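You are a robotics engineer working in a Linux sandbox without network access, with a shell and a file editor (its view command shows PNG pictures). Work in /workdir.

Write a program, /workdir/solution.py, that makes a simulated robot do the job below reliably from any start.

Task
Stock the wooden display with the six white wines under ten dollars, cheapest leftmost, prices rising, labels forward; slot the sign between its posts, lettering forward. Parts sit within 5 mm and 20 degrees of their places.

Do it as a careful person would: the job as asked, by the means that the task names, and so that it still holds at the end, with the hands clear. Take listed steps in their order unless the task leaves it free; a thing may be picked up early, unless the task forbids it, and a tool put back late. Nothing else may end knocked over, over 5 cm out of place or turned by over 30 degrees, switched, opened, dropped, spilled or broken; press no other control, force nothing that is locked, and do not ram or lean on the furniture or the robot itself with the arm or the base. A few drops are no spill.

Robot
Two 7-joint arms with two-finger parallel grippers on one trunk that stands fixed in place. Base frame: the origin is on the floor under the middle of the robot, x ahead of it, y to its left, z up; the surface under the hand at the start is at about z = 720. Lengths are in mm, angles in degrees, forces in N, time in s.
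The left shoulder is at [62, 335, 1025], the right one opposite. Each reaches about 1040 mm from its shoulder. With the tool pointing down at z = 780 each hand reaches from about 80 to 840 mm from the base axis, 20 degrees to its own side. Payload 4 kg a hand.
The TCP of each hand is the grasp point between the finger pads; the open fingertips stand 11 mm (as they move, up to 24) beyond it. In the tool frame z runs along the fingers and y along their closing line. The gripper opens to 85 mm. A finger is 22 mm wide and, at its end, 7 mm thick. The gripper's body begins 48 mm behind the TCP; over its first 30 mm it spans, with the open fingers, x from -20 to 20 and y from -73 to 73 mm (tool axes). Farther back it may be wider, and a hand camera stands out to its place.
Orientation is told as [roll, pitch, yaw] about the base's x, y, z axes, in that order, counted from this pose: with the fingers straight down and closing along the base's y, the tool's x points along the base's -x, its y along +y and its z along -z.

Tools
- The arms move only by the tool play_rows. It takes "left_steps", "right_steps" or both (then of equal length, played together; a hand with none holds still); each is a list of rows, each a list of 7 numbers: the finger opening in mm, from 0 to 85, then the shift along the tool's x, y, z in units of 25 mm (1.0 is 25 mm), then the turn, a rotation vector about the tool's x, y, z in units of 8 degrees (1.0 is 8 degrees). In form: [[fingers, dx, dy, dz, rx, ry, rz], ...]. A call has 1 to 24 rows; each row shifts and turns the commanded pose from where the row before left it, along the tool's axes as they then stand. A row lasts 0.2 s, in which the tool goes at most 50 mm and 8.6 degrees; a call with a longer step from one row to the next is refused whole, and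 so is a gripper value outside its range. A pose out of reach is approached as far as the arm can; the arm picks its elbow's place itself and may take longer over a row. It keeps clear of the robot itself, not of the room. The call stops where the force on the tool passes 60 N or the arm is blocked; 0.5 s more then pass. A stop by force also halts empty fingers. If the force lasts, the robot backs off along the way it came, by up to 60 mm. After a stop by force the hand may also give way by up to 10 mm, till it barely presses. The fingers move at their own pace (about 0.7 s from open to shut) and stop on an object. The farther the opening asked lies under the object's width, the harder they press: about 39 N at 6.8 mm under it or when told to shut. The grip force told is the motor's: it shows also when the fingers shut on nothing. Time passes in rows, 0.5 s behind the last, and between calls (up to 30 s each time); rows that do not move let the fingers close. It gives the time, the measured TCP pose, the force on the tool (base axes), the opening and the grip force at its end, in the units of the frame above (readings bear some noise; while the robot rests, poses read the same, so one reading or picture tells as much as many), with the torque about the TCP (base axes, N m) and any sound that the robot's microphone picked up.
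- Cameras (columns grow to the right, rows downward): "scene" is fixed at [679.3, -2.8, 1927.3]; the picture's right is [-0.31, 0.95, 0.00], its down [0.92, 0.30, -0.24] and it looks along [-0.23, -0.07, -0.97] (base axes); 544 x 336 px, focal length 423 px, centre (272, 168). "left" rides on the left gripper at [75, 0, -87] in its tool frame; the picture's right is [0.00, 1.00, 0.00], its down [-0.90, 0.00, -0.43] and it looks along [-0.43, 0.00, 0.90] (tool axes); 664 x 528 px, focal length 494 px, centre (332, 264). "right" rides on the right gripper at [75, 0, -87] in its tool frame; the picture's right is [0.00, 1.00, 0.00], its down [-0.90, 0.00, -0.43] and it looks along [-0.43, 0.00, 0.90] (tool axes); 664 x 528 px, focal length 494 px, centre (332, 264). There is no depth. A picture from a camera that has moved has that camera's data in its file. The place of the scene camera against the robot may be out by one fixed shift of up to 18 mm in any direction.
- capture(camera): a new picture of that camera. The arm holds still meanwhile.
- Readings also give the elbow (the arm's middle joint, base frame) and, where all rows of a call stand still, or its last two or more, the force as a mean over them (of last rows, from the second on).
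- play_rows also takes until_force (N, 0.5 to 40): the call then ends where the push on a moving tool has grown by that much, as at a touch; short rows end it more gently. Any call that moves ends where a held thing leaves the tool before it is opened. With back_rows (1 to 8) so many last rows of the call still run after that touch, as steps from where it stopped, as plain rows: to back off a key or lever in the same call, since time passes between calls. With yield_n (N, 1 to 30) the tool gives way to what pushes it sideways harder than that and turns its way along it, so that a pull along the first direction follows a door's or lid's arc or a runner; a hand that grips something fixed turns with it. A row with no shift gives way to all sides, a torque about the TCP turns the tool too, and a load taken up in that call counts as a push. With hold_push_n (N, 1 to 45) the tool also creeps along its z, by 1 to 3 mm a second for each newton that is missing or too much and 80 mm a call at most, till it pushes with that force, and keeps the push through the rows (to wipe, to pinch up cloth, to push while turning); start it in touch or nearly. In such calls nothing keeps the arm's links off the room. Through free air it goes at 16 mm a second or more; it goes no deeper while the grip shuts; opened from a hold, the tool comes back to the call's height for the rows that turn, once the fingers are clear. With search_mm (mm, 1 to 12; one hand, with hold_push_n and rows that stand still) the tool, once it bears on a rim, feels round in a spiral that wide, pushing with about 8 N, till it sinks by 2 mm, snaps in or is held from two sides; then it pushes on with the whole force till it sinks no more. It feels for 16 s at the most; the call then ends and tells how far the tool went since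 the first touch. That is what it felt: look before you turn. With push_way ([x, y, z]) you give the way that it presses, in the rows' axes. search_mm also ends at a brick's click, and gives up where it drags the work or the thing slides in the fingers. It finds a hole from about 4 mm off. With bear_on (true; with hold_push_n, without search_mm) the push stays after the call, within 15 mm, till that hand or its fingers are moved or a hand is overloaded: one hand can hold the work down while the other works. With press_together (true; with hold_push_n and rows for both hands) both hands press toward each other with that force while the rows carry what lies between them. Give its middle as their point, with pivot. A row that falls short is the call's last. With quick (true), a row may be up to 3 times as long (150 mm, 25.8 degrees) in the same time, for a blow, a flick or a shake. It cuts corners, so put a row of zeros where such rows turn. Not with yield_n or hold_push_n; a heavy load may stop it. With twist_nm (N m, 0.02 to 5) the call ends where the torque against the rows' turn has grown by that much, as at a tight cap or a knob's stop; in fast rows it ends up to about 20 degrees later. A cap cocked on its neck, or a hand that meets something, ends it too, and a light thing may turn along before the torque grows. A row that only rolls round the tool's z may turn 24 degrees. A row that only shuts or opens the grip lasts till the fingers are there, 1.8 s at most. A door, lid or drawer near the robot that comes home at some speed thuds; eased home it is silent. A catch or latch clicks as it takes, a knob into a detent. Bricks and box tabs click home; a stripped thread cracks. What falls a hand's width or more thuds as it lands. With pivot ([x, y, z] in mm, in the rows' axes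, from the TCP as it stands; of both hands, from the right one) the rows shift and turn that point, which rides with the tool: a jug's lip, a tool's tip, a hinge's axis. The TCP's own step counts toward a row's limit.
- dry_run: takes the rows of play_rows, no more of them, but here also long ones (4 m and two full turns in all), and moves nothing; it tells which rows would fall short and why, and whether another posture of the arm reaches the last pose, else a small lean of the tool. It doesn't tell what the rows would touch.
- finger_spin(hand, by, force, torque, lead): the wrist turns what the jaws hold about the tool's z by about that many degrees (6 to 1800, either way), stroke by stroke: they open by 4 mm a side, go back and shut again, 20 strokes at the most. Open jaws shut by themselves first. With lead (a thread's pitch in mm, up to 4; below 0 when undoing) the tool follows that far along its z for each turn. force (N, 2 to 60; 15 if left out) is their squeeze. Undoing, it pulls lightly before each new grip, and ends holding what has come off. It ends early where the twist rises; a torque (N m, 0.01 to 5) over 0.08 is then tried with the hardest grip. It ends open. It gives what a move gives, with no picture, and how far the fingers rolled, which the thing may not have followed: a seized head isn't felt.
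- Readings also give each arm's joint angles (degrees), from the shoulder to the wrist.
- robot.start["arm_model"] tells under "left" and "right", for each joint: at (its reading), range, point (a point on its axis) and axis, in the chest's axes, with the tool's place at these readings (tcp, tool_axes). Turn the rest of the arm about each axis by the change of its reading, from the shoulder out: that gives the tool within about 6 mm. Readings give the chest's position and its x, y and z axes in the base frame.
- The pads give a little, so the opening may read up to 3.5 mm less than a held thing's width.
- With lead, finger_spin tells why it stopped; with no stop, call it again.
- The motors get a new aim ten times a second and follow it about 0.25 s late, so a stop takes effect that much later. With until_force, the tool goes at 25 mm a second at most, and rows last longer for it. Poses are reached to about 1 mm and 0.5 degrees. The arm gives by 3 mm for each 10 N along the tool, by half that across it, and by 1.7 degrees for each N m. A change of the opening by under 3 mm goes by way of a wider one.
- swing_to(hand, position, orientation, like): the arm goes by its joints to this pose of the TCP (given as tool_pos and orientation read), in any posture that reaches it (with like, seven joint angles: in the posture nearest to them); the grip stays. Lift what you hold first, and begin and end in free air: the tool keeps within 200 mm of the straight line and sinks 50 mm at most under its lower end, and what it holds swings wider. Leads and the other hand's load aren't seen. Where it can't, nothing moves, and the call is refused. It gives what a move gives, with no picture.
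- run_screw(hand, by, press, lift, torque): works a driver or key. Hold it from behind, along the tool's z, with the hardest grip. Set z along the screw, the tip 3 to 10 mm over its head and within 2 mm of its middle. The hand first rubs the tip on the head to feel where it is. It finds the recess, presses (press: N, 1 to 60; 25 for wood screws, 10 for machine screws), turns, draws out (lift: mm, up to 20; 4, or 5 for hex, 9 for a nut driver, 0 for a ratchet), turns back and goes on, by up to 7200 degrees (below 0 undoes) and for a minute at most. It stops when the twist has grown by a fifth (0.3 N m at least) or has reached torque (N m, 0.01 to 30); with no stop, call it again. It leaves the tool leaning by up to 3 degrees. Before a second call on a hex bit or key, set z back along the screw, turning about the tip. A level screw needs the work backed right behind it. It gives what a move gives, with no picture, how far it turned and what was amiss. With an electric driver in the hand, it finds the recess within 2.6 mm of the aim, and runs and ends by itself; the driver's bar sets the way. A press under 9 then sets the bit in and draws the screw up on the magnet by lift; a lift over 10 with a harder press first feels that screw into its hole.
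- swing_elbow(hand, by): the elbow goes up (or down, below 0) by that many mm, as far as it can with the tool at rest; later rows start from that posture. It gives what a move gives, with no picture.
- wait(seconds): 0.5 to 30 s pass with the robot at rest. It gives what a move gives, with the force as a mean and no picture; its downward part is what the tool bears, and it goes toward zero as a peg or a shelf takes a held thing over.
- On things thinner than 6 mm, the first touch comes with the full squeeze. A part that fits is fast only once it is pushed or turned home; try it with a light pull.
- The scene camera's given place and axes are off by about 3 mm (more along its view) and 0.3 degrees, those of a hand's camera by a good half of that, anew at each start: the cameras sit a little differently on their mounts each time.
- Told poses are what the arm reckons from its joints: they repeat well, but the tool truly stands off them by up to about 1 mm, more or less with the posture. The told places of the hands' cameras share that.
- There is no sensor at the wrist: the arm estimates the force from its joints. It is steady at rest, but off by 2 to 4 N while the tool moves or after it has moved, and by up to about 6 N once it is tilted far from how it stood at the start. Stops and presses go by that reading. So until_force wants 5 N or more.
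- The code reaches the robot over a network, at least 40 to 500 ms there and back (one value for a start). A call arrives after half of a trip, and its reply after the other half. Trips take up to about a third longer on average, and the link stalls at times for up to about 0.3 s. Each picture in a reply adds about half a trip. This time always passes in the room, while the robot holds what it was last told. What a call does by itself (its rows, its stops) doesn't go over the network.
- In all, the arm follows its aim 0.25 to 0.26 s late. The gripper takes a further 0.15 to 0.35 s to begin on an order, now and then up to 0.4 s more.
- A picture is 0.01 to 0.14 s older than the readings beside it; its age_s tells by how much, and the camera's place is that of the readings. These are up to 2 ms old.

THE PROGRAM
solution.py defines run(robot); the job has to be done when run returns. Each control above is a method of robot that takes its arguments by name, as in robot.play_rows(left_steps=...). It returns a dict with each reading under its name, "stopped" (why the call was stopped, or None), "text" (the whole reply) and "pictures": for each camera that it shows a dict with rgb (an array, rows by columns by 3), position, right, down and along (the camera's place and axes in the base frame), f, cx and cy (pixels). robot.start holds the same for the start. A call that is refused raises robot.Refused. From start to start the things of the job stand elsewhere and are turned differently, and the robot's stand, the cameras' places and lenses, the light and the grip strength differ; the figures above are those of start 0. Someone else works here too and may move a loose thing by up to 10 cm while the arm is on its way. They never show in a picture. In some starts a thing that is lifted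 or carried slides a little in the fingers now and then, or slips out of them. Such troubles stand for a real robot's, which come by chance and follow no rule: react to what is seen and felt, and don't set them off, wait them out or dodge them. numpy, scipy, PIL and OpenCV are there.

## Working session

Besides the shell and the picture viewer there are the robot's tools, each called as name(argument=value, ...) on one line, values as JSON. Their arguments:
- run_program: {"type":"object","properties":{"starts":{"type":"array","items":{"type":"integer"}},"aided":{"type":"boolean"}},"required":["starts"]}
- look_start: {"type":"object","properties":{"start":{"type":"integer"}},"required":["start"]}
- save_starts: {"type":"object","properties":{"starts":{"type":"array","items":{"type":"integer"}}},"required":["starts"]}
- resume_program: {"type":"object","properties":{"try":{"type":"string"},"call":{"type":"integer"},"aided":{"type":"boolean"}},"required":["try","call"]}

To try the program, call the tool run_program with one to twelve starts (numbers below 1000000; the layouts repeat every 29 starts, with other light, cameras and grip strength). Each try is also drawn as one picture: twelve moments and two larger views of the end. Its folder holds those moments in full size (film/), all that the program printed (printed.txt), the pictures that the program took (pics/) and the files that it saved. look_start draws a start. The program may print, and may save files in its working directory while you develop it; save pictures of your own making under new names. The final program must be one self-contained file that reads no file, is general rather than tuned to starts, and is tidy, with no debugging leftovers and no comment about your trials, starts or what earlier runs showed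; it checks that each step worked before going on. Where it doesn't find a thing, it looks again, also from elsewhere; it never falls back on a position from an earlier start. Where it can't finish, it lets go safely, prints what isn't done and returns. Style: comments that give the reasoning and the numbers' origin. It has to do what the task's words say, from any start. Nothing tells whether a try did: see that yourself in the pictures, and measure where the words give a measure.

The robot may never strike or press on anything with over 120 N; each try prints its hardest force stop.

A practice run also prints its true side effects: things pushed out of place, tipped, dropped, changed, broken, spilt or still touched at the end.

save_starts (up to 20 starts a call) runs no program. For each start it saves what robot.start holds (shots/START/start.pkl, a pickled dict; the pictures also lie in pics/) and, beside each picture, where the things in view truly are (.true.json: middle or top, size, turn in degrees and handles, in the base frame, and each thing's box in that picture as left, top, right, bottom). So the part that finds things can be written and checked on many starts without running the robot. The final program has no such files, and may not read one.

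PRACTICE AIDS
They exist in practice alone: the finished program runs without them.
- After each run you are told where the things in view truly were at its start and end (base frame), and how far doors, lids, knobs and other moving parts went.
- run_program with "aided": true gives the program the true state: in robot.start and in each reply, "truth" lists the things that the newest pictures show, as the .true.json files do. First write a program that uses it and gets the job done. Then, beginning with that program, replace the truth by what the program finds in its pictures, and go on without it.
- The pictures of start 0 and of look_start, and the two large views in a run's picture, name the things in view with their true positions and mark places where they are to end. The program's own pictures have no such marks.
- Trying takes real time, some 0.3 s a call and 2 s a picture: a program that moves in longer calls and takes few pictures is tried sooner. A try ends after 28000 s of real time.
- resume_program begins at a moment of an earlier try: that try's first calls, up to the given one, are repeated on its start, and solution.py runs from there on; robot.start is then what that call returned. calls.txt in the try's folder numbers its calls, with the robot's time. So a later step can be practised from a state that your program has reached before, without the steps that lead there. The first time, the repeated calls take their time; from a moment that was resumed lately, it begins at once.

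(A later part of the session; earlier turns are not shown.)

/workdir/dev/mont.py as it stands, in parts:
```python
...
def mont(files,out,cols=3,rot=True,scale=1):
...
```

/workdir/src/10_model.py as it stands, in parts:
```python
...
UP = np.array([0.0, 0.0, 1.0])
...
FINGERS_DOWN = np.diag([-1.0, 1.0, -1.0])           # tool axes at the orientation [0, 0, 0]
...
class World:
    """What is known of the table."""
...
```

```bash
cd /workdir; cat src/20_arm.py src/30_plan.py
```

```text
# ---------------------------------------------------------------------------------------------
# Moving an arm
# ---------------------------------------------------------------------------------------------

ROWS_PER_CALL = 24
FREE_PACE, CARRY_PACE, FINE_PACE = (45.0, 8.0), (20.0, 6.0), (5.0, 1.5)     # mm, degrees a row
TOUCH = 7.0                             # N; the force reading wanders by up to 4 N in motion
ELBOW_UP = [0, -10, 0, 90, 0, 70, 0]    # joint angles with all four roll joints mid-range


class Arm:
    """One arm: keeps the commanded pose, turns poses into rows and finds free ways."""

    def __init__(self, robot, side, world):
        self.robot, self.side, self.world = robot, side, world
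        self.outward = 1 if side == "left" else -1
        self.shoulder = (np.array(robot.start["chest position"])
                         + robot.start["arm_model"][side]["point"][1])
        self.other = None
        self.opening = OPEN
        self.reply = robot.start
        self.aim = self.measured()

    def reading(self, name):
        return np.array(self.reply["%s_%s" % (self.side, name)], float)

    def measured(self):
        turn = Rotation.from_euler("xyz", self.reading("orientation"), degrees=True)
        return pose_from_axes(self.reading("tool_pos"), turn.as_matrix() @ FINGERS_DOWN)

    def home(self):
        """Well over the bottles and posts, clear of the wall and of the other arm's work."""
        middle = 0.0 if self.world.display is None else self.world.display.origin[1]
        return make_pose([370.0, 0.8 * middle + self.outward * 400.0, 1270.0], 0.0, 25.0)

    def obstacles(self, without=None, other_at=None):
        """All that stands in this arm's way, with 25 mm more around the other arm."""
        other_at = self.other.aim if other_at is None else other_at
        centres, radii, _ = arm_balls(self.other.shoulder, other_at, OPEN)
        return self.world.obstacles(without, (centres, radii + 25))

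    def margins(self, poses, obstacles, opening):
        """Clearance (mm) and ease (degrees) at each pose."""
        centres, radii, ease = arm_balls(self.shoulder, poses, opening)
        room = np.full(ease.shape, -1.0)
        room[ease > -3] = obstacles.room(centres[ease > -3], radii)
        return room, ease

    def rows(self, poses):
        axes = tool_axes(poses)
        shifts = np.einsum("nij,ni->nj", axes[:-1], np.diff(poses[:, :3], axis=0)) / 25
        turns = Rotation.from_matrix(np.swapaxes(axes[:-1], 1, 2) @ axes[1:]).as_rotvec(degrees=True)
        return np.column_stack([np.full(len(shifts), self.opening), shifts, turns / 8]).tolist()

    def follow(self, waypoints, pace, **options):
        """Goes along the waypoints. Returns why it stopped early, or None."""
        waypoints = np.array(waypoints, float)
        waypoints[:, 3] += self.aim[3] + wrap(waypoints[0, 3] - self.aim[3]) - waypoints[0, 3]
        poses = densify(np.vstack([self.aim, waypoints]), *pace)
        for first in range(0, len(poses) - 1, ROWS_PER_CALL):
            part = poses[first:first + ROWS_PER_CALL + 1]
            self.reply = self.robot.play_rows(**{self.side + "_steps": self.rows(part)}, **options)
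            stopped = self.reply["stopped"]
            if not stopped and norm(self.measured()[:3] - part[-1, :3]) > 8:
                stopped = "the hand fell short of its aim"
            self.aim = self.measured() if stopped else part[-1]
            if stopped:
                return stopped
        return None

    def must_follow(self, waypoints, pace):
        stopped = self.follow(waypoints, pace)
        if stopped:
            raise Trouble("the %s arm was stopped: %s" % (self.side, stopped))

    def set_fingers(self, opening):
        self.opening = opening
        still = [[opening, 0, 0, 0, 0, 0, 0]] * 2
        self.reply = self.robot.play_rows(**{self.side + "_steps": still})

    def swing_home(self):
        """From high up, by the joints, into the posture that posture() describes."""
        pose = self.home()
        orientation = Rotation.from_matrix(tool_axes(pose) @ FINGERS_DOWN).as_euler("xyz", True)
        self.reply = self.robot.swing_to(hand=self.side, position=pose[:3].tolist(),
                                         orientation=orientation.tolist(), like=ELBOW_UP)
        self.aim = self.measured()

    def way_to(self, goal, opening):
        """Waypoints to the goal, or None: straight, else by one or two points in the air."""
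        obstacles = self.obstacles()
        ends = np.array([self.aim, goal])
        end_room, end_ease = self.margins(ends, obstacles, opening)

        def is_free(way):
            poses = densify([self.aim] + way, 12.0, 4.0)
            room, ease = self.margins(poses, obstacles, opening)
            # Near an end the hand may be as close to things as it is there; farther on, 25 mm off.
            from_ends = norm(poses[:, None, :3] - ends[:, :3])
            needed = np.minimum((np.maximum(end_room, -5) - 3 + 0.1 * from_ends).min(1), 25)
            return (room >= needed).all() and (ease >= min(end_ease.min(), 0) - 1).all()

        ways, chance = [], np.random.default_rng(0)
        for turn in (wrap(goal[3] - self.aim[3]) + np.array([0, 360, -360])):
            if abs(turn) > 330:
                continue
            end = np.r_[goal[:3], self.aim[3] + turn, goal[4:]]
            ways.append([end])
            for count in range(150):
                rise = [0, 0, chance.uniform(0, 200), 0, 0, 0]
                scatter = np.array([1, 1, 0.5, 0.3, 0.2, 0]) * count * chance.normal(size=(2, 6))
                ways.append([self.aim + rise + scatter[0] / 2, end + rise + scatter[1] / 2, end])
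                ways.append([(self.aim + end) / 2 + rise + scatter[0], end])
        ways.sort(key=lambda way: norm(np.diff([self.aim] + way, axis=0) * [1, 1, 1, 3, 3, 3]).sum())
        return next((way for way in ways if is_free(way)), None)

    def go(self, goal, opening=OPEN):
        """Takes the empty hand to the goal. False if no free way is found."""
        way = self.way_to(goal, max(opening, self.opening))
        if way is None:
            return False
        self.opening = opening
        self.must_follow([self.aim] + way, FREE_PACE)
        return True

    def park(self):
        if norm(self.aim[:3] - self.home()[:3]) < 5:
            return
        if not self.go(self.home(), self.opening):
            raise Trouble("the %s arm finds no free way back" % self.side)
        # The arm picks its elbow's place itself and may have let it drift; posture() needs it up.
        if norm(self.reading("elbow") - posture(self.shoulder, self.aim)[0]) > 40:
            self.swing_home()


# ---------------------------------------------------------------------------------------------
# Planning a bottle's move
# ---------------------------------------------------------------------------------------------

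GRIP_HEIGHT = BOTTLE_HEIGHT - 33.0      # the pads lie just under the lip, the palm 15 mm over it
APPROACH = 75.0                         # along the fingers; their tips then clear the cap by 18 mm
GRIP_TILTS = (0.0, 15.0, 30.0, 42.0)    # steeper, the hand's body would come down among the caps
HEADINGS = np.arange(-180.0, 180.0, 5.0)
CARRY_Z = RIM_Z + 12.0                  # a carried foot just clears the display
LEAST_ROOM = 5.0


@dataclass
class Move:
    """One grip of a bottle: the tool's poses from lifting it to holding it over its goal."""
    arm: Arm
    grip: np.ndarray
    carry: np.ndarray
    goal: np.ndarray
    facing: float
    cost: float


class FloorMap:
    """Cheapest ways for a bottle that is carried low, among the other things, from one place."""

    CELL = 7.5                          # divides the pockets' pitch: a lane's middle is on the grid

    def __init__(self, world, obstacles, start):
        self.display, self.start = world.display, start
        self.backs, self.lefts = self.CELL * np.arange(-46, 48), self.CELL * np.arange(-84, 85)
        self.points = self.display.at(self.backs[:, None], self.lefts[None, :], CARRY_Z)
        room = obstacles.room_beside(self.points, BODY_RADIUS)
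        # Narrow places cost more, which centres the way in them. Over the display a bottle that
        # slipped would land on an edge, so that costs more too.
        toll = 1 + (25 / np.maximum(room, 1)) ** 2 + 1.5 * (world.off_display(self.points) < 35)
        toll[room < 2] = np.inf
        toll[self.cell(start)] = min(toll[self.cell(start)], 1e3)
        index = np.arange(toll.size).reshape(toll.shape)
        links = []
        for step in ((0, 1), (1, 0), (1, 1), (1, -1), (1, 2), (2, 1), (1, -2), (2, -1)):
            here, there = index[2:-2, 2:-2].ravel(), np.roll(index, step, (0, 1))[2:-2, 2:-2].ravel()
            price = (toll.flat[here] + toll.flat[there]) / 2 * self.CELL * np.hypot(*step)
            links.append(np.array([price, here, there])[:, np.isfinite(price)])
        price, here, there = np.hstack(links)
        graph = sparse.csr_matrix((price, (here.astype(int), there.astype(int))), (toll.size,) * 2)
        costs, self.before = dijkstra(graph, False, index[self.cell(start)], True)
        self.costs, self.index = costs.reshape(toll.shape), index

    def cell(self, point):
        back, left = self.display.local(point)
        return np.argmin(abs(self.backs - back)), np.argmin(abs(self.lefts - left))

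    def cost(self, point):
        return self.costs[self.cell(point)]

    def way(self, goal):
        """Feet about 7 mm apart from the start to the goal, with the corners rounded."""
        cells = [self.index[self.cell(goal)]]
        while self.before[cells[-1]] >= 0:
            cells.append(self.before[cells[-1]])
        feet = np.vstack([self.start, self.points.reshape(-1, 3)[cells[-2:0:-1]], goal])
        feet[:, 2] = CARRY_Z
        feet = densify(make_pose(feet, 0, 0), 7.0, 1.0)[:, :3]
        for _ in range(6):
            feet[1:-1] = (feet[:-2] + feet[1:-1] + feet[2:]) / 3
        return feet


class Mover:
    """Plans moves of one bottle among the others as they now stand."""

    def __init__(self, world, arms, bottle):
        self.world, self.arms, self.bottle = world, arms, bottle
        self.things = world.obstacles(without=bottle)
        self.obstacles = {arm: arm.obstacles(bottle, arm.other.home()) for arm in arms}
        self.maps, self.ratings = {}, {}

    def floor_map(self, foot):
        if tuple(foot) not in self.maps:
            self.maps[tuple(foot)] = FloorMap(self.world, self.things, foot)
        return self.maps[tuple(foot)]

    @staticmethod
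    def penalty(room, ease):
        """Infinite where it can't be done; nothing from 25 mm of room and 12 degrees of ease on."""
        penalty = 12 * np.maximum(25 - room, 0) + 8 * np.maximum(12 - ease, 0)
        return np.where((room >= LEAST_ROOM) & (ease >= 0), penalty, np.inf)

    def rating(self, arm, foot, tilt):
        """For each heading, the penalty of coming to, gripping and lifting a bottle at that foot."""
        key = (arm, tuple(foot), tilt)
        if key not in self.ratings:
            grips = make_pose(foot + GRIP_HEIGHT * UP, HEADINGS, tilt)
            poses = np.array([grips, backed_off(grips, APPROACH / 2), backed_off(grips, APPROACH),
                              shifted(grips, (CARRY_Z - foot[2]) * UP)])
            room, ease = arm.margins(poses, self.obstacles[arm], NECK_OPENING)
            self.ratings[key] = self.penalty(room.min(0), ease.min(0))
        return self.ratings[key]

    def grips(self, start, goal, turn):
        """(penalty, arm, tilt, heading) of the grips that work at both ends, the best first."""
        found = []
        for arm, tilt in itertools.product(self.arms, GRIP_TILTS):
            both = self.rating(arm, start, tilt) + np.roll(self.rating(arm, goal, tilt), -round(turn / 5))
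            both = both + 0.3 * (abs(HEADINGS) + abs(wrap(HEADINGS + turn)))
            found += [(both[k], arm, tilt, HEADINGS[k])
                      for k in np.argsort(both)[:10:2] if np.isfinite(both[k])]
        return sorted(found, key=lambda grip: grip[0])

    def plan(self, start, facing, goal, new_facing):
        """The best Move that does it in one grip, or None."""
        least_turn = wrap(new_facing - facing)
        grips = self.grips(start, goal, least_turn)
        if not grips or not np.isfinite(self.floor_map(start).cost(goal)):
            return None
        feet = self.floor_map(start).way(goal)
        roomiest = np.argmax(np.minimum(self.things.room_beside(feet, BODY_RADIUS), 60))
        along = np.linspace(0, 1, len(feet))
        # The turn is made all along, in one part of the way, or on the spot where there is room.
        spans = [(0, 1), (0, 0.6), (0.15, 0.75), (0.5, 1), (along[roomiest], along[roomiest] + 1e-4),
                 (0, 1e-4), (1 - 1e-4, 1)]
        best = None
        for grip_penalty, arm, tilt, heading in grips[:16]:
            if best is not None and grip_penalty >= best.cost:
                break
            turns = [least_turn] + [least_turn - 360 * np.sign(least_turn)] * int(abs(least_turn) > 90)
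            for turn, (begin, end) in itertools.product(turns, spans):
                knots = np.union1d(along, np.clip([begin, end], 0, 1))
                way = np.stack([np.interp(knots, along, column) for column in feet.T], -1)
                headings = heading + turn * np.interp(knots, [begin, end], [0, 1])
                carry = densify(make_pose(way + GRIP_HEIGHT * UP, headings, tilt), 10.0, 5.0)
                if posture(arm.shoulder, carry)[2].min() < 0:
                    continue
                room, ease = arm.margins(carry, self.obstacles[arm], NECK_WIDTH)
                tags = tag_middles(carry[:, :3] - GRIP_HEIGHT * UP, facing + carry[:, 3] - heading)
                tag_room = self.things.room_beside(tags + 125 * UP, 11).min()
                cost = grip_penalty + self.penalty(min(room.min(), tag_room), ease.min()) + 0.2 * abs(turn)
                if np.isfinite(cost) and (best is None or cost < best.cost - 10):
                    grip = make_pose(start + GRIP_HEIGHT * UP, heading, tilt)
                    best = Move(arm, grip, carry, goal, wrap(new_facing), float(cost))
        if best is not None:
            best.cost += self.floor_map(start).cost(goal)
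        return best

    def plan_from_here(self, goal, new_facing):
        return self.plan(self.bottle.foot, self.bottle.facing, goal, new_facing)

    def rest_spots(self):
        """Free places on the table where the bottle could be stood, with its own place first."""
        spots = self.floor_map(self.bottle.foot).points[2::6, 2::6].reshape(-1, 3).copy()
        spots[:, 2] = TABLE_Z
        free = ((self.things.room_beside(spots, TAG_REACH) > 15)
                & (self.world.off_display(spots) > BODY_RADIUS + 18)
                & (self.world.table.find_simplex(spots[:, :2]) >= 0))
        return ([] if self.bottle.in_pocket else [self.bottle.foot]) + list(spots[free])

    def plan_by_rest_spot(self, goal, new_facing):
        """The first of two grips: to a spot and a turn from which one more grip does the rest."""
        here, there = self.floor_map(self.bottle.foot), self.floor_map(goal)
        spots = sorted(self.rest_spots(), key=lambda spot: here.cost(spot) + there.cost(spot))
        options = []
        for spot in spots[:40]:
            for facing in new_facing + np.arange(-180, 180, 30):
                first = self.grips(self.bottle.foot, spot, wrap(facing - self.bottle.facing))
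                second = self.grips(spot, goal, wrap(new_facing - facing)) if first else []
                if second:
                    cost = first[0][0] + second[0][0] + here.cost(spot) + there.cost(spot)
                    options.append((cost, spot, facing))
        for _, spot, facing in sorted(options, key=lambda option: option[0])[:40]:
            move = self.plan_from_here(spot, facing)
            if move is not None and self.plan(spot, facing, goal, new_facing) is not None:
                return move
        return None
```

```bash
cd /workdir; cat dev/aided_job.py dev/geo.py dev/mont.py dev/simplan.py
```

```text
ORDER=['pinot','riesl','cheni','chard','sauvi','viogn']
def run(robot):
    w=World(); names={}; T={}
    A=[Arm(robot,s,w) for s in SIDES]; A[0].other,A[1].other=A[1],A[0]
    def axis(t): return np.array([*t['centre'][:2],0.])-6*level(t['yaw']-90.)
    def see(r,held=None):
        for t in r['truth']:
            n=t['name'][:5]; T[n]=t
            if n in names and names[n] is not held:
                b=names[n]; f=axis(t)+[0,0,738. if t['foot_top_z'][0]>730 else 720.]
                if norm(f-b.foot)>4 or abs(wrap(b.facing-t['yaw']+90))>4 or t['tilt']>1: print('!! CHANGED',n,b.foot.round(),round(b.facing),'->',f.round(),round(wrap(t['yaw']-90)),t['tilt'],t['foot_top_z'])
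                if norm(f-b.foot)>1.5: b.foot=f
                b.facing=wrap(t['yaw']-90.)
    see(robot.start)
    for a in A:
        a.follow([shifted(a.aim,(1230-a.aim[2])*UP)],FREE_PACE)
    s=np.array(T['chalk']['centre'][:2])
    w.sign=Frame(np.array([*s,726.]),0.); w.display=Frame(np.array([s[0]+210,s[1],0.]),0.)
    for a in A: a.swing_home()
    for c in ('scene','left','right'): see(robot.capture(camera=c))
    for n,(x,y,yaw) in {'merlo':(-26,378,-76),'musca':(-26,-248,-114),'gamay':(-25,-506,-130),'semil':(165,487,-60)}.items():
        T.setdefault(n,{'centre':[s[0]+x,s[1]+y,868],'yaw':yaw})
    for n,t in T.items():
        if n!='chalk': names[n]=Bottle(axis(t)+720*UP,wrap(t['yaw']-90.)); w.bottles.append(names[n])
    w.note_table()
    todo={names[n]:k for k,n in enumerate(ORDER)}
    for it in range(14):
        if not todo: break
        M={b:Mover(w,A,b) for b in todo}
        P=[(M[b].plan_from_here(w.pocket(k),180.),b) for b,k in todo.items()]
        P=[p for p in P if p[0]]
        if P: m,b=min(P,key=lambda p:p[0].cost-600*(w.display.local(p[1].foot)[0]>60))
        else:
            for b,k in todo.items():
                m=M[b].plan_by_rest_spot(w.pocket(k),180.)
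                if m: break
        a=m.arm; n=ORDER[todo[b]]
        def rep(tag,look=True):
            p=a.measured(); txt=''
            if look:
                see(robot.capture(camera=a.side),b); t=T[n]
                mid=p[:3]+tool_axes(p)@(foot+148*upt)
                txt=f"dev {(axis(t)+t['centre'][2]*UP-mid).round(1)} dyaw {wrap(t['yaw']-90-b.facing-p[3]+g[3]):.0f} tilt {t['tilt']} z {t['foot_top_z']}"
            el=norm(a.reading('elbow')-posture(a.shoulder,a.aim)[0])
            print('  ',tag,'t',a.reply['time_s'],'gap',a.reading('finger_gap'),'Fz',a.reading('ft_force')[2],f'el {el:.0f}',txt,(a.reply['stopped'] or '')[:200] if tag!='down' else '')
        print(n,a.side,m.grip.round(),'->',m.carry[-1].round())
        a.other.park()
        f0=b.foot
        if not a.go(backed_off(m.grip,APPROACH),NECK_OPENING): print('NOWAY'); a.park(); continue
        see(robot.capture(camera=a.side))
        if norm(b.foot-f0)>2: a.park(); see(robot.capture(camera='scene')); continue
        st=a.follow([m.grip],CARRY_PACE)
        a.set_fingers(0); g=a.measured(); foot=tool_axes(g).T@(b.foot-g[:3]); upt=tool_axes(g).T@UP
        rep('grip')
        if a.reading('finger_gap')>20:
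            st=a.follow(m.carry[:1],(10,3)); rep('lift')
            if not st: st=a.follow(m.carry,CARRY_PACE); rep('carried')
        if st or a.reading('finger_gap')<20:
            print('!! LOST',st); robot.wait(seconds=1); a.set_fingers(85); a.follow([backed_off(a.aim,APPROACH)],CARRY_PACE); a.park(); see(robot.capture(camera='scene'))
            if T[n]['tilt']>2: return
            continue
        top=a.aim.copy()
        for off in [(0,0)]+[tuple(4*level(60.*k)[:2]) for k in range(6)]:
            o=np.array([*off,0.]); a.follow([shifted(top,o-8*UP)],(10,3))
            a.follow([shifted(top,o+(m.goal[2]-CARRY_Z-12)*UP)],FINE_PACE,until_force=TOUCH)
            z=a.measured()[2]-GRIP_HEIGHT
            if z<m.goal[2]+8: break
            print('   rim',z.round(1)); a.follow([shifted(a.aim,5*UP)],FINE_PACE)
        rep('down')
        a.set_fingers(NECK_OPENING); a.follow([backed_off(a.aim,APPROACH)],CARRY_PACE)
        b.foot=m.goal; b.facing=m.facing; see(robot.capture(camera=a.side))
        if b.in_pocket: todo.pop(b)
    for a in A: a.park()
    print('left',len(todo))
import cv2,numpy as np,json,glob,pickle
def load(png):
    d=json.load(open(png[:-4]+'.json')); d={k:(np.array(v) if isinstance(v,list) else v) for k,v in d.items()}
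    d['rgb']=cv2.imread(png)[...,::-1].copy(); return d
def proj(p,X):
    D=np.asarray(X,float)-p['position']; z=D@p['along']
    return np.stack([p['cx']+p['f']*(D@p['right'])/z,p['cy']+p['f']*(D@p['down'])/z],-1)
def ray(p,u,v):
    return p['along']+(u-p['cx'])/p['f']*p['right']+(v-p['cy'])/p['f']*p['down']
def plane(p,o,a,b,na,nb,s,off=0.5):
    A,B=np.meshgrid(np.arange(na)*s,np.arange(nb)*s)
    X=np.array(o,float)+A[...,None]*np.array(a,float)+B[...,None]*np.array(b,float)
    uv=(proj(p,X)-off).astype(np.float32)
    return cv2.remap(p['rgb'],uv[...,0],uv[...,1],cv2.INTER_CUBIC)
def grid(im,a0,b0,da,db,s,every=10):
    im=np.ascontiguousarray(im)
    for i in range(0,im.shape[1]):
        v=a0+da*i*s
        if abs(v/every-round(v/every))<s/every/2-1e-9: cv2.line(im,(i,0),(i,8),(0,255,255)); cv2.putText(im,f'{v:.0f}',(i-10,20),0,.35,(0,255,255))
    for i in range(0,im.shape[0]):
        v=b0+db*i*s
        if abs(v/every-round(v/every))<s/every/2-1e-9: cv2.line(im,(0,i),(8,i),(0,255,255)); cv2.putText(im,f'{v:.0f}',(10,i+3),0,.35,(0,255,255))
    return im
def save(f,im): cv2.imwrite(f,np.ascontiguousarray(im[...,::-1]))
import cv2,numpy as np,sys
def mont(files,out,cols=3,rot=True,scale=1):
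    ims=[cv2.imread(f) if isinstance(f,str) else f for f in files]
    if rot: ims=[cv2.rotate(i,cv2.ROTATE_180) if i.shape[0]==528 else i for i in ims]
    H=max(i.shape[0] for i in ims); W=max(i.shape[1] for i in ims)
    ims=[cv2.copyMakeBorder(i,0,H-i.shape[0],0,W-i.shape[1],cv2.BORDER_CONSTANT) for i in ims]
    while len(ims)%cols: ims.append(np.zeros_like(ims[0]))
    m=np.vstack([np.hstack(ims[r:r+cols]) for r in range(0,len(ims),cols)])
    if scale!=1: m=cv2.resize(m,None,fx=scale,fy=scale,interpolation=cv2.INTER_AREA if scale<1 else cv2.INTER_CUBIC)
    cv2.imwrite(out,m)
if __name__=='__main__': mont(sys.argv[3:],sys.argv[1],int(sys.argv[2]))
import sys,pickle,json,time,glob
src=''.join(open(f'/workdir/src/{n}').read() for n in ['10_model.py','20_arm.py','30_plan.py'])
exec(src)
ORDER=['pinot','riesl','cheni','chard','sauvi','viogn']
def truth_world(i):
    T={}
    for c in ['scene','left','right']:
        for t in json.load(open(f'/workdir/shots/{i}/pics/000_{c}.true.json'))['things']: T[t['name'][:5]]=t
    s=np.array(T['chalk']['centre'][:2])
    for n,(x,y,yaw) in {'merlo':(-26,378,-76),'musca':(-26,-248,-114),'gamay':(-25,-506,-130),'semil':(165,487,-60)}.items():
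        T.setdefault(n,{'centre':[s[0]+x,s[1]+y,868],'yaw':yaw})
    w=World(); w.names={}
    for n,t in T.items():
        if n=='chalk': continue
        b=Bottle(np.array([*t['centre'][:2],720.])-6*level(t['yaw']-90.),wrap(t['yaw']-90.)); w.bottles.append(b); w.names[n]=b
    w.sign=Frame(np.array([*s,726.]),0.); w.display=Frame(np.array([s[0]+210,s[1],0.]),0.); w.note_table()
    return w
class FR: pass
def mkarms(i,w):
    r=FR(); r.start=pickle.load(open(f'/workdir/shots/{i}/start.pkl','rb'))
    A=[Arm(r,s,w) for s in SIDES]; A[0].other,A[1].other=A[1],A[0]
    for a in A: a.aim=a.home()
    return A
if __name__=='__main__':
  for i in map(int,sys.argv[1:]):
    w=truth_world(i); A=mkarms(i,w); t0=time.time(); log=[]
    todo={w.names[n]:k for k,n in enumerate(ORDER)}
    for it in range(14):
        if not todo: break
        M={b:Mover(w,A,b) for b in todo}
        P=[(M[b].plan_from_here(w.pocket(k),180.),b) for b,k in todo.items()]
        P=[p for p in P if p[0]]
        if P: m,b=min(P,key=lambda p:p[0].cost-600*(w.display.local(p[1].foot)[0]>60)); k=todo.pop(b); tag='D'
        else:
            for b,k in todo.items():
                m=M[b].plan_by_rest_spot(w.pocket(k),180.)
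                if m: break
            tag='S'
            if not m: log.append('FAIL'); break
        ok=m.arm.way_to(backed_off(m.grip,APPROACH),85) is not None
        log.append(f"{tag}{k}{m.arm.side[0]} t{m.grip[4]:.0f} {m.grip[3]:.0f}>{m.carry[-1,3]:.0f} c{m.cost:.0f}{'' if ok else ' NOWAY'}")
        b.foot=m.goal; b.facing=m.facing
    print(i,'%.0fs'%(time.time()-t0),' | '.join(log))
```

```bash
cd /workdir; head -30 runs/008_start0/printed.txt | cut -c1-330; ls runs/008_start0/pics | head -60; tail -20 runs/008_start5/printed.txt | cut -c1-300; tail -8 runs/008_start5/calls.txt | cut -c1-300
```

```text
viogn right [ 468. -361.  983.   40.    0.    0.] -> [ 575. -210. 1035.  -96.    0.    0.]
   grip t 26.6 gap 29.3 Fz -0.5 el 28 dev [0. 0. 0.] dyaw 0 tilt 0 z [720.0, 1016.0] 
   lift t 28.6 gap 29.3 Fz -14.5 el 24 dev [0.  0.2 0.5] dyaw -0 tilt 0 z [772.0, 1068.0] 
   carried t 34.3 gap 29.3 Fz -14.2 el 94 dev [ 0.   1.7 -0.4] dyaw 1 tilt 0 z [772.0, 1068.0] 
   rim 759.5
   rim 759.5
   rim 759.5
   rim 759.4
   rim 759.4
   down t 53.8 gap 29.3 Fz -11.2 el 96 dev [-0.3  1.1 -0. ] dyaw 1 tilt 0 z [738.0, 1035.0] 
sauvi left [ 482.  202.  983. -140.   30.    0.] -> [ 575. -120. 1035.  -26.   30.    0.]
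   grip t 73.1 gap 29.5 Fz 0.9 el 21 dev [0. 0. 0.] dyaw 0 tilt 0 z [720.0, 1016.0] 
   lift t 75.2 gap 29.5 Fz -11.4 el 20 dev [-0.6 -0.4 -0.7] dyaw 0 tilt 0 z [771.0, 1067.0] 
   carried t 80.8 gap 29.5 Fz -12.9 el 93 dev [ 0.2 -1.2  0.3] dyaw -0 tilt 0 z [771.0, 1068.0] 
   rim 761.6
   rim 761.3
   rim 761.4
   down t 95.0 gap 29.5 Fz -8.8 el 92 dev [ 0.8  0.6 -0.3] dyaw -0 tilt 0 z [738.0, 1034.0] 
pinot left [497. 358. 983. -45.   0.   0.] -> [ 575.  240. 1035.   12.    0.    0.]
   grip t 107.7 gap 30.0 Fz 0.0 el 86 dev [0. 0. 0.] dyaw 0 tilt 0 z [720.0, 1016.0] 
   lift t 109.7 gap 30.0 Fz -12.2 el 82 dev [ 0.4  0.5 -0.6] dyaw 0 tilt 0 z [771.0, 1067.0] 
   carried t 112.6 gap 28.8 Fz -12.7 el 120 dev [ 0.1 -0.6 -0.7] dyaw 0 tilt 0 z [770.0, 1067.0] 
   rim 759.7
   rim 759.8
   rim 759.8
   rim 759.8
   down t 128.7 gap 28.8 Fz -11.4 el 119 dev [ 0.4  0.9 -1. ] dyaw 1 tilt 0 z [738.0, 1035.0] 
chard left [311. 276. 983. 100.  15.   0.] -> [ 575.  -30. 1035.  -70.   15.    0.]
   grip t 139.9 gap 30.5 Fz -0.3 el 189 dev [0. 0. 0.] dyaw 0 tilt 0 z [720.0, 1016.0] 
   lift t 142.0 gap 30.5 Fz -15.0 el 186 dev [-0.1  0.8  0. ] dyaw 0 tilt 0 z [772.0, 1068.0] 
000_left.json
000_left.png
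000_right.json
000_right.png
000_scene.json
000_scene.png
007_scene.json
007_scene.png
008_left.json
008_left.png
009_right.json
009_right.png
012_right.json
012_right.png
015_right.json
015_right.png
018_right.json
018_right.png
021_right.json
021_right.png
042_right.json
042_right.png
046_right.json
046_right.png
052_left.json
052_left.png
055_left.json
055_left.png
058_left.json
058_left.png
061_left.json
061_left.png
075_left.json
075_left.png
079_left.json
079_left.png
082_left.json
082_left.png
085_left.json
085_left.png
087_left.json
087_left.png
090_left.json
090_left.png
107_left.json
107_left.png
111_left.json
111_left.png
114_left.json
114_left.png
117_left.json
117_left.png
119_left.json
119_left.png
123_left.json
123_left.png
143_left.json
143_left.png
147_left.json
147_left.png
   rim 759.1
   down t 61.0 gap 29.2 Fz -8.1 el 151 dev [ 0.   0.5 -0.2] dyaw 0 tilt 0 z [738.0, 1034.0] 
viogn right [ 497. -465.  983.   65.    0.    0.] -> [ 625. -310. 1035.  -16.    0.    0.]
Traceback (most recent call last):
  File "solution.py", line 642, in run
    a.other.park()
    ~~~~~~~~~~~~^^
  File "solution.py", line 413, in park
    if not self.go(self.home(), self.opening):
           ~~~~~~~^^^^^^^^^^^^^^^^^^^^^^^^^^^
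  File "solution.py", line 407, in go
    self.must_follow([self.aim] + way, FREE_PACE)
    ~~~~~~~~~~~~~~~~^^^^^^^^^^^^^^^^^^^^^^^^^^^^^
  File "solution.py", line 358, in must_follow
    raise Trouble("the %s arm was stopped: %s" % (self.side, stopped))
<run_path>.Trouble: the left arm was stopped: stopped in row 12 (left hand): the arm was blocked; the commanded pose is now the measured one
31 57.7 s play_rows
32 58.7 s play_rows
33 61.0 s play_rows
34 61.3 s capture
35 63.9 s play_rows
36 65.4 s play_rows
37 65.6 s capture
38 71.3 s play_rows
```

View /workdir/runs/008_start5/film.png

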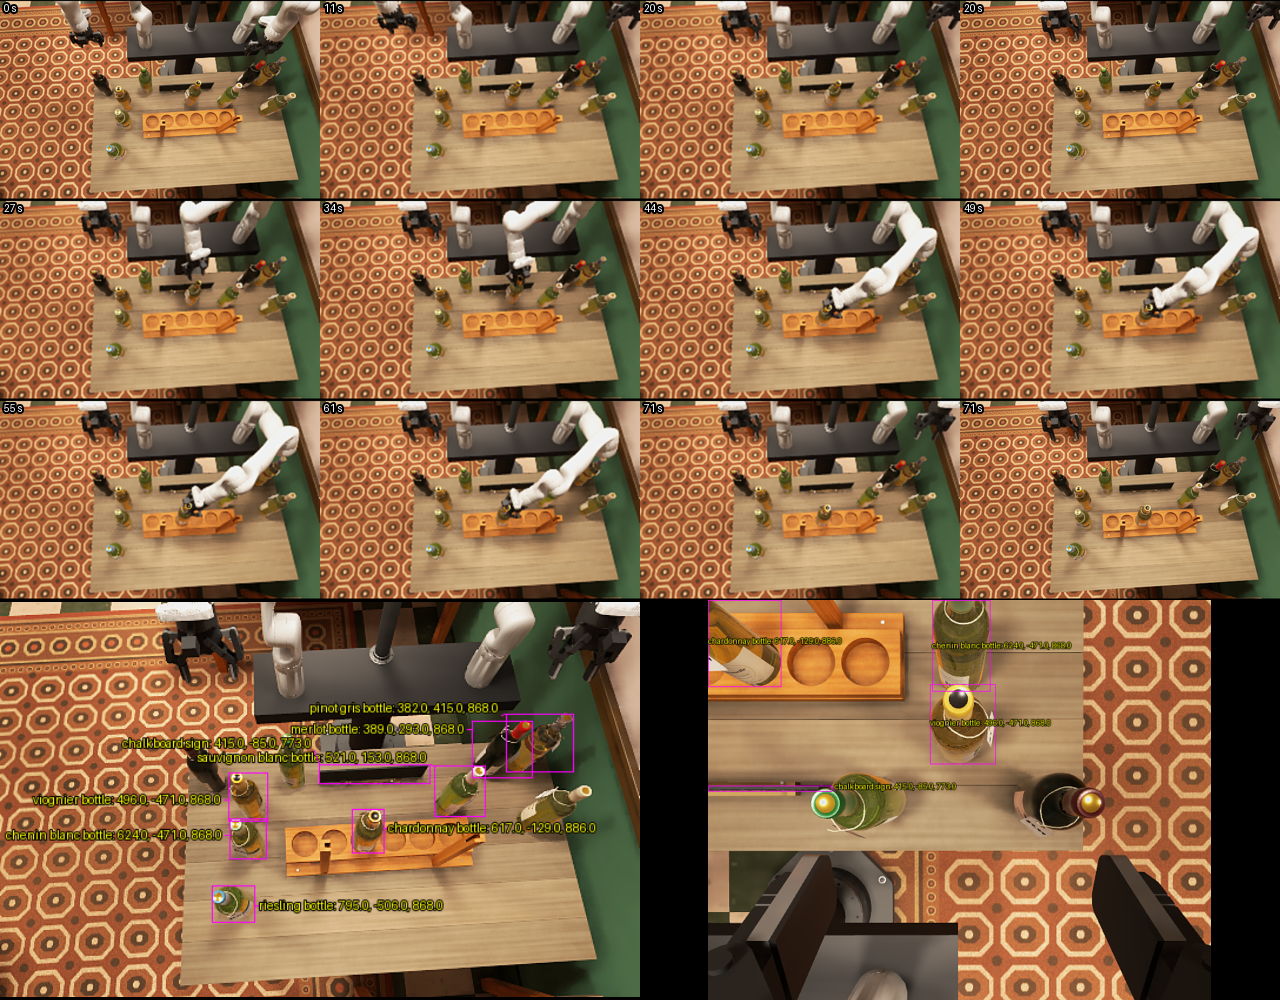

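```bash
cd /workdir; grep -n -A6 riesl runs/008_start0/printed.txt | head -24 | cut -c1-300; cat runs/008_start2/printed.txt | tail -22 | cut -c1-260
```

```text
47:riesl left [705. -93. 983. -65.  30.   0.] -> [ 470.  345. 1035.   69.   30.    0.]
48-   grip t 233.3 gap 29.3 Fz 1.4 el 27 dev [ 0. -0.  0.] dyaw 0 tilt 0 z [720.0, 1016.0] 
49-   lift t 235.9 gap 29.3 Fz -2.9 el 25 dev [ 0.7 -0.8 -0.6] dyaw -0 tilt 1 z [720.0, 1017.0] stopped in row 6 (left hand): the arm was blocked; the commanded pose is now the measured one
50-!! LOST stopped in row 6 (left hand): the arm was blocked; the commanded pose is now the measured one
51:riesl left [705. -93. 983. -65.  30.   0.] -> [ 470.  345. 1035.   69.   30.    0.]
52-   grip t 256.9 gap 29.3 Fz 1.2 el 30 dev [0. 1. 0.] dyaw 0 tilt 0 z [720.0, 1016.0] 
53-   lift t 259.5 gap 29.3 Fz 0.0 el 26 dev [ 1.2 -0.9 -0.3] dyaw 0 tilt 1 z [720.0, 1017.0] stopped in row 6 (left hand): the arm was blocked; the commanded pose is now the measured one
54-!! LOST stopped in row 6 (left hand): the arm was blocked; the commanded pose is now the measured one
55:riesl left [705. -93. 983. -65.  30.   0.] -> [ 470.  345. 1035.   69.   30.    0.]
56-   grip t 280.0 gap 29.3 Fz 1.4 el 32 dev [1. 0. 0.] dyaw 0 tilt 0 z [720.0, 1016.0] 
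57-   lift t 282.6 gap 29.3 Fz -5.4 el 28 dev [ 2.  -1.7  0.2] dyaw 0 tilt 1 z [720.0, 1018.0] stopped in row 6 (left hand): the arm was blocked; the commanded pose is now the measured one
58-!! LOST stopped in row 6 (left hand): the arm was blocked; the commanded pose is now the measured one
59:riesl left [705. -93. 983. -65.  30.   0.] -> [ 470.  345. 1035.   69.   30.    0.]
60-   grip t 302.9 gap 29.3 Fz 0.0 el 34 dev [0. 0. 0.] dyaw 0 tilt 0 z [720.0, 1016.0] 
61-   lift t 305.4 gap 29.3 Fz -5.8 el 29 dev [ 0.8 -1.   0.4] dyaw -0 tilt 1 z [720.0, 1017.0] stopped in row 6 (left hand): the arm was blocked; the commanded pose is now the measured one
62-!! LOST stopped in row 6 (left hand): the arm was blocked; the commanded pose is now the measured one
63:riesl left [705. -93. 983. -65.  30.   0.] -> [ 470.  345. 1035.   69.   30.    0.]
64-   grip t 326.1 gap 29.3 Fz 2.5 el 34 dev [0. 1. 0.] dyaw 0 tilt 0 z [720.0, 1016.0] 
65-   lift t 328.7 gap 29.3 Fz -5.3 el 31 dev [ 0.8 -0.4 -0.7] dyaw -0 tilt 1 z [720.0, 1017.0] stopped in row 6 (left hand): the arm was blocked; the commanded pose is now the measured one
66-!! LOST stopped in row 6 (left hand): the arm was blocked; the commanded pose is now the measured one
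67:riesl left [705. -93. 983. -65.  30.   0.] -> [ 470.  345. 1035.   69.   30.    0.]
68-   grip t 346.7 gap 29.3 Fz 0.1 el 36 dev [0. 0. 0.] dyaw 0 tilt 0 z [720.0, 1016.0] 
69-   lift t 349.2 gap 29.3 Fz 0.4 el 31 dev [ 1.8 -0.8  0.2] dyaw -0 tilt 1 z [720.0, 1017.0] stopped in row 6 (left hand): the arm was blocked; the commanded pose is now the measured one
70-!! LOST stopped in row 6 (left hand): the arm was blocked; the commanded pose is now the measured one
sauvi left [ 498.  293.  983. -125.   30.    0.] -> [ 525. -170. 1035.    5.   30.    0.]
   grip t 212.5 gap 29.2 Fz -0.1 el 67 dev [0. 0. 0.] dyaw 0 tilt 0 z [720.0, 1016.0] 
   lift t 215.1 gap 29.2 Fz -12.2 el 59 dev [ 0.2 -0.3 -0.2] dyaw -0 tilt 0 z [771.0, 1067.0] 
   carried t 223.9 gap 29.2 Fz -13.6 el 85 dev [-1.4 -0.1 -0. ] dyaw -0 tilt 0 z [770.0, 1067.0] 
   down t 228.8 gap 29.2 Fz -7.7 el 91 dev [-1.5 -0.6 -0.5] dyaw -0 tilt 0 z [738.0, 1034.0] 
Traceback (most recent call last):
  File "solution.py", line 668, in run
    for a in A: a.park()
                ~~~~~~^^
  File "solution.py", line 413, in park
    if not self.go(self.home(), self.opening):
           ~~~~~~~^^^^^^^^^^^^^^^^^^^^^^^^^^^
  File "solution.py", line 407, in go
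    self.must_follow([self.aim] + way, FREE_PACE)
    ~~~~~~~~~~~~~~~~^^^^^^^^^^^^^^^^^^^^^^^^^^^^^
  File "solution.py", line 358, in must_follow
    raise Trouble("the %s arm was stopped: %s" % (self.side, stopped))
<run_path>.Trouble: the left arm was stopped: stopped in row 14 (left hand): the arm was blocked (upper arm on something outside); the commanded pose is now the measured one
```

View /workdir/runs/008_start0/film.png

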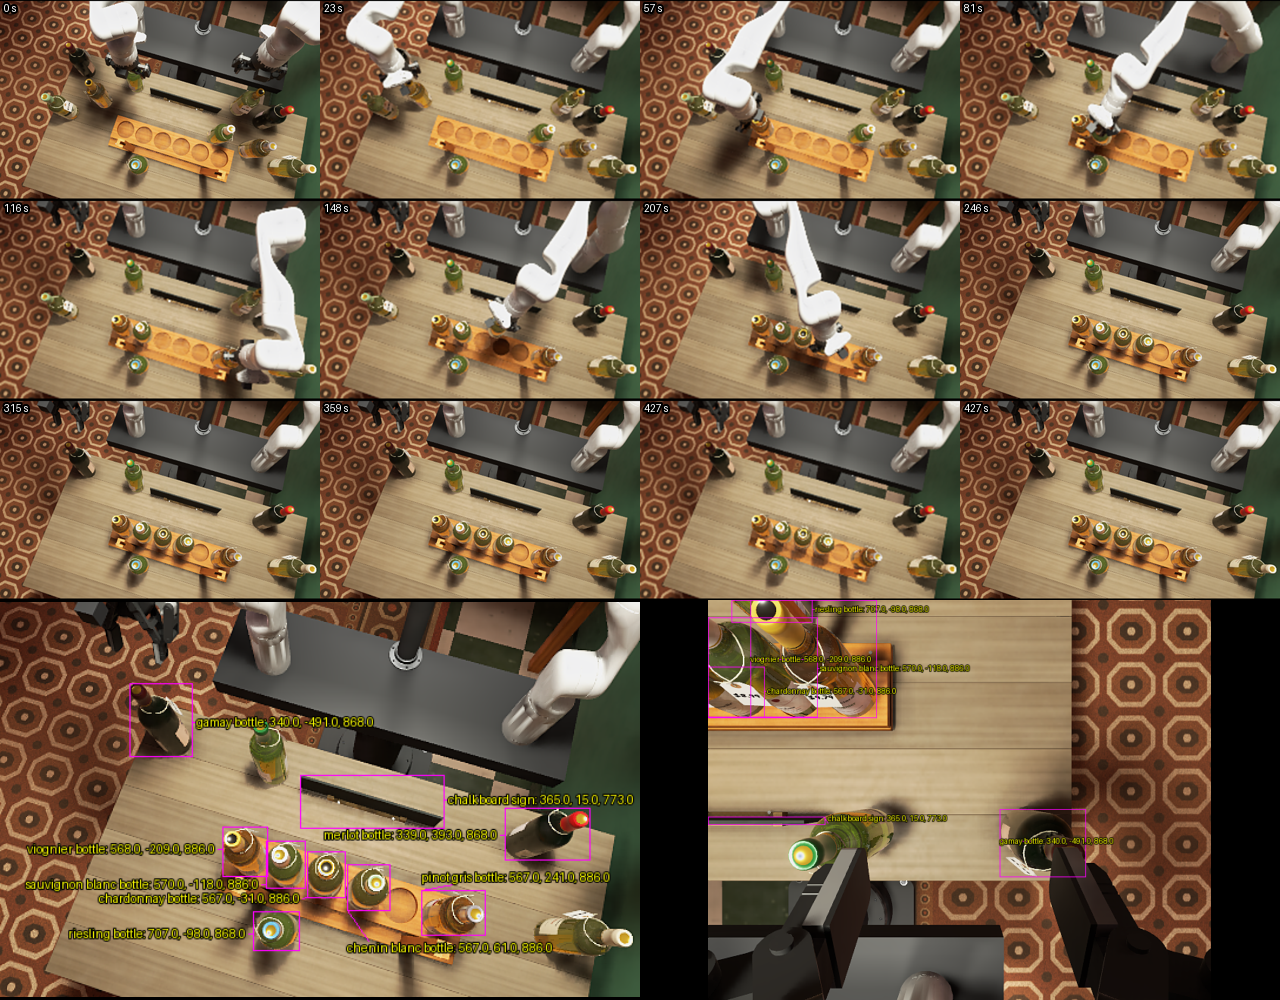

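```bash
cd /workdir; awk '$2>225 && $2<262' runs/008_start0/calls.txt; ls runs/008_start0/pics | grep png | sed -n 36,50p; ls runs/008_start0/film
```

```text
152 226.0 s play_rows
153 229.5 s play_rows
154 229.6 s capture
155 231.3 s play_rows
156 233.3 s play_rows
157 233.4 s capture
158 235.9 s play_rows
159 236.0 s capture
160 237.7 s wait
161 239.6 s play_rows
162 241.2 s play_rows
163 245.4 s play_rows
164 245.5 s capture
165 252.2 s play_rows
166 252.3 s capture
167 254.6 s play_rows
168 256.9 s play_rows
169 257.1 s capture
170 259.5 s play_rows
171 259.7 s capture
172 261.4 s wait
181_right.png
184_left.png
188_left.png
190_left.png
196_scene.png
198_left.png
201_left.png
204_left.png
209_scene.png
211_left.png
214_left.png
216_left.png
222_scene.png
224_left.png
227_left.png
00_0s.png
01_23s.png
02_57s.png
03_81s.png
04_116s.png
05_148s.png
06_207s.png
07_246s.png
08_315s.png
09_359s.png
10_427s.png
11_427s.png
```

```bash
cd /workdir; ls runs/008_start0/pics | grep png | sed -n 22,36p; python dev/mont.py tmp/m.png 3 runs/008_start0/pics/15[3-9]_left.png runs/008_start0/pics/16[0-9]_left.png 2>&1 | tail -1
```

```text
090_left.png
107_left.png
111_left.png
114_left.png
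117_left.png
119_left.png
123_left.png
143_left.png
147_left.png
152_right.png
155_right.png
157_right.png
161_right.png
177_right.png
181_right.png
AttributeError: 'NoneType' object has no attribute 'shape'
```

```bash
cd /workdir; python -c "
import sys; sys.path.insert(0,'dev')
from mont import mont
mont(['runs/008_start0/pics/%s_left.png'%n for n in (184,188,190)],'tmp/m.png',3,rot=False)"
```

```text
(no output)
```

View /workdir/tmp/m.png

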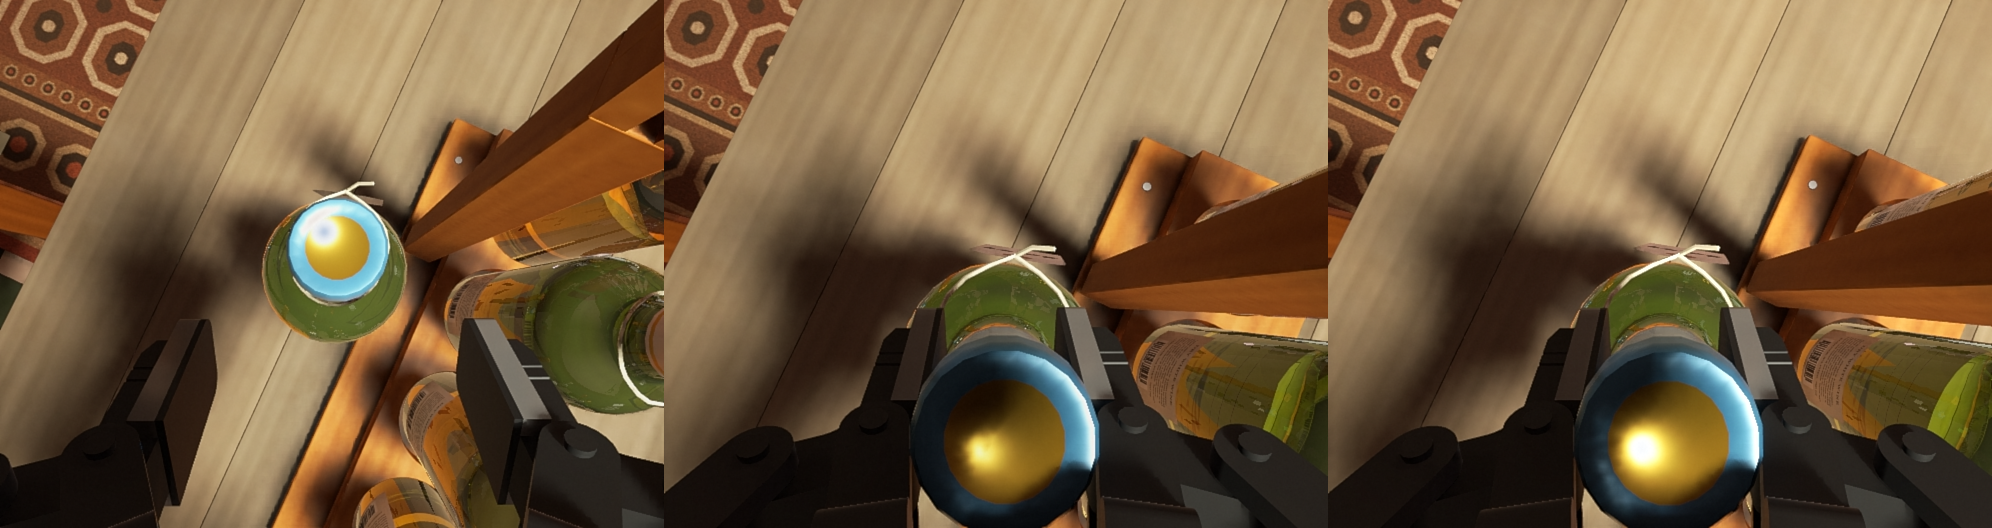

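```bash
cd /workdir; cp solution.py tmp/aided_solution.py; cat > dev/t_block.py <<'EOF'

def run(robot):
    w=World()
    robot.start.setdefault('arm_model',None)
    r=robot.wait(seconds=0.5); print(r['text'])
    class R: pass
    def meas(r):
        turn = Rotation.from_euler("xyz", r["left_orientation"], degrees=True)
        return np.array(r['left_tool_pos']),turn.as_matrix()@FINGERS_DOWN
    p,ax=meas(r)
    d=ax.T@UP*4/25
    print(robot.dry_run(left_steps=[[0,*(d*2.5),0,0,0]]*5)['text'])
    for i in range(10):
        r=robot.play_rows(left_steps=[[0,*d,0,0,0]])
        print(r['left_tool_pos'],r['left_ft_force'],r['left_torque'],r['left_joint angles'],r['left_elbow'],r['stopped'])
    print(r['text'])
    robot.capture(camera='scene'); robot.capture(camera='left')
EOF
cat src/10_model.py dev/t_block.py > solution.py
```

```text
(no output)
```

resume_program(try="008_start0", call=156, aided=true)

```text
start 0: the program ran to its end; ended at 244 s after 14 calls; force stops 0; side effects: deal wine is still touched; picture: runs/009_start0/film.png
truly, at the start (base frame, mm): pinot gris bottle middle [494.0, 363.0, 868.0], turned -147.0 degrees; riesling bottle middle [707.0, -99.0, 868.0], turned 16.0 degrees; chenin blanc bottle middle [569.0, -493.0, 868.0], turned -171.0 degrees; chardonnay bottle middle [317.0, 275.0, 868.0], turned 80.0 degrees; sauvignon blanc bottle middle [484.0, 207.0, 868.0], turned 156.0 degrees; viognier bottle middle [472.0, -365.0, 868.0], turned 46.0 degrees; chalkboard sign middle [365.0, 15.0, 773.0], turned -90.0 degrees; muscadet bottle middle [339.0, -233.0, 868.0], turned -114.0 degrees; merlot bottle middle [339.0, 393.0, 868.0], turned -76.0 degrees; gamay bottle middle [340.0, -491.0, 868.0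], turned -130.0 degrees
truly, at the end (base frame, mm): pinot gris bottle middle [567.0, 241.0, 886.0], turned -90.0 degrees; riesling bottle middle [708.0, -97.0, 868.0], turned 16.0 degrees; chenin blanc bottle middle [567.0, 61.0, 886.0], turned -90.0 degrees; chardonnay bottle middle [567.0, -31.0, 886.0], turned -89.0 degrees; sauvignon blanc bottle middle [570.0, -118.0, 886.0], turned -91.0 degrees; viognier bottle middle [568.0, -209.0, 886.0], turned -89.0 degrees; chalkboard sign middle [365.0, 15.0, 773.0], turned -90.0 degrees; muscadet bottle middle [339.0, -233.0, 868.0], turned -114.0 degrees; gamay bottle middle [340.0, -491.0, 868.0], turned -130.0 degrees
ight_torque: [-0.07, -0.14, -0.1]
right_finger_gap: 62.4
right_gripper_force: 0.0
right_joint angles: [1.6, -15.4, 11.9, 83.3, -1.4, 87.1, 10.3]
right_elbow: [-51.0, -338.9, 1430.9]
chest position: [0.1, -0.1, 1024.8]
chest axes: [[1.0, 0.0, 0.0001], [0.0, 1.0, 0.0], [-0.0001, 0.0, 1.0]]
every row is in reach
[705.5, -94.0, 983.1] [1.6, -1.6, -5.5] [0.11, 0.28, 0.24] [21.9, 53.0, -12.1, 43.0, -9.5, 60.8, 40.9] [373.0, 210.2, 1278.9] None
[705.8, -93.5, 983.3] [1.6, -1.7, -10.9] [0.28, 0.36, 0.27] [22.0, 53.3, -12.0, 42.1, -9.4, 61.7, 40.6] [374.0, 208.9, 1276.9] None
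[706.1, -94.1, 983.5] [1.8, -1.2, -9.6] [0.19, 0.24, 0.1] [22.2, 53.6, -11.9, 41.4, -9.3, 62.3, 40.4] [375.0, 206.9, 1276.1] None
[706.1, -93.5, 983.1] [2.1, -2.2, -10.9] [0.15, 0.04, 0.13] [22.1, 53.6, -12.0, 41.6, -9.4, 62.2, 40.5] [374.8, 208.0, 1276.0] None
[706.2, -94.2, 983.3] [3.8, -2.2, -10.5] [0.12, -0.02, 0.19] [22.2, 53.6, -11.9, 41.3, -9.2, 62.4, 40.4] [375.0, 207.1, 1275.0] None
[706.4, -93.9, 983.4] [4.4, -2.2, -11.5] [0.13, -0.03, 0.11] [22.2, 53.7, -11.9, 41.0, -9.2, 62.6, 40.3] [375.0, 207.1, 1275.0] None
[706.2, -94.0, 983.4] [5.4, -2.3, -11.7] [0.08, -0.22, 0.08] [22.3, 53.7, -11.9, 41.0, -9.1, 62.7, 40.3] [375.0, 207.1, 1275.0] None
[706.9, -94.7, 983.3] [-0.3, 0.2, 1.5] [0.05, 0.14, 0.09] [22.3, 54.0, -11.9, 40.5, -9.1, 62.9, 40.3] [376.1, 206.0, 1272.9] stopped in row 1 (left hand): the arm was blocked; the commanded pose is now the measured one
[707.5, -93.8, 983.3] [1.6, -1.6, -3.9] [-0.23, 0.1, -0.02] [22.1, 54.0, -12.0, 40.5, -9.3, 63.0, 40.4] [376.9, 207.1, 1272.9] None
[707.5, -93.6, 983.4] [2.2, -1.3, -5.7] [0.08, 0.06, 0.05] [22.4, 54.3, -11.8, 39.7, -9.0, 63.8, 40.0] [377.0, 205.1, 1272.0] None
time_s: 243.6
left_tool_pos: [707.5, -93.6, 983.4]
left_orientation: [0.5, 29.0, 115.1]
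left_ft_force: [2.2, -1.3, -5.7]
left_torque: [0.08, 0.06, 0.05]
left_finger_gap: 29.3
left_gripper_force: 38.7
left_joint angles: [22.4, 54.3, -11.8, 39.7, -9.0, 63.8, 40.0]
left_elbow: [377.0, 205.1, 1272.0]
right_tool_pos: [368.9, -387.6, 1267.4]
right_orientation: [-0.1, 25.1, -180.0]
right_ft_force: [-0.1, 1.4, -2.0]
right_torque: [-0.11, -0.08, -0.13]
right_finger_gap: 62.4
right_gripper_force: 0.1
right_joint angles: [1.6, -15.4, 11.9, 83.3, -1.4, 87.1, 10.3]
right_elbow: [-51.0, -338.9, 1430.9]
left joints allow a turn about the tool's z of: [150.0, -230.0]
chest position: [0.3, -0.1, 1024.8]
chest axes: [[1.0, 0.0, -0.0003], [0.0, 1.0, 0.0], [0.0003, 0.0, 1.0]]
stops so far: 1
```

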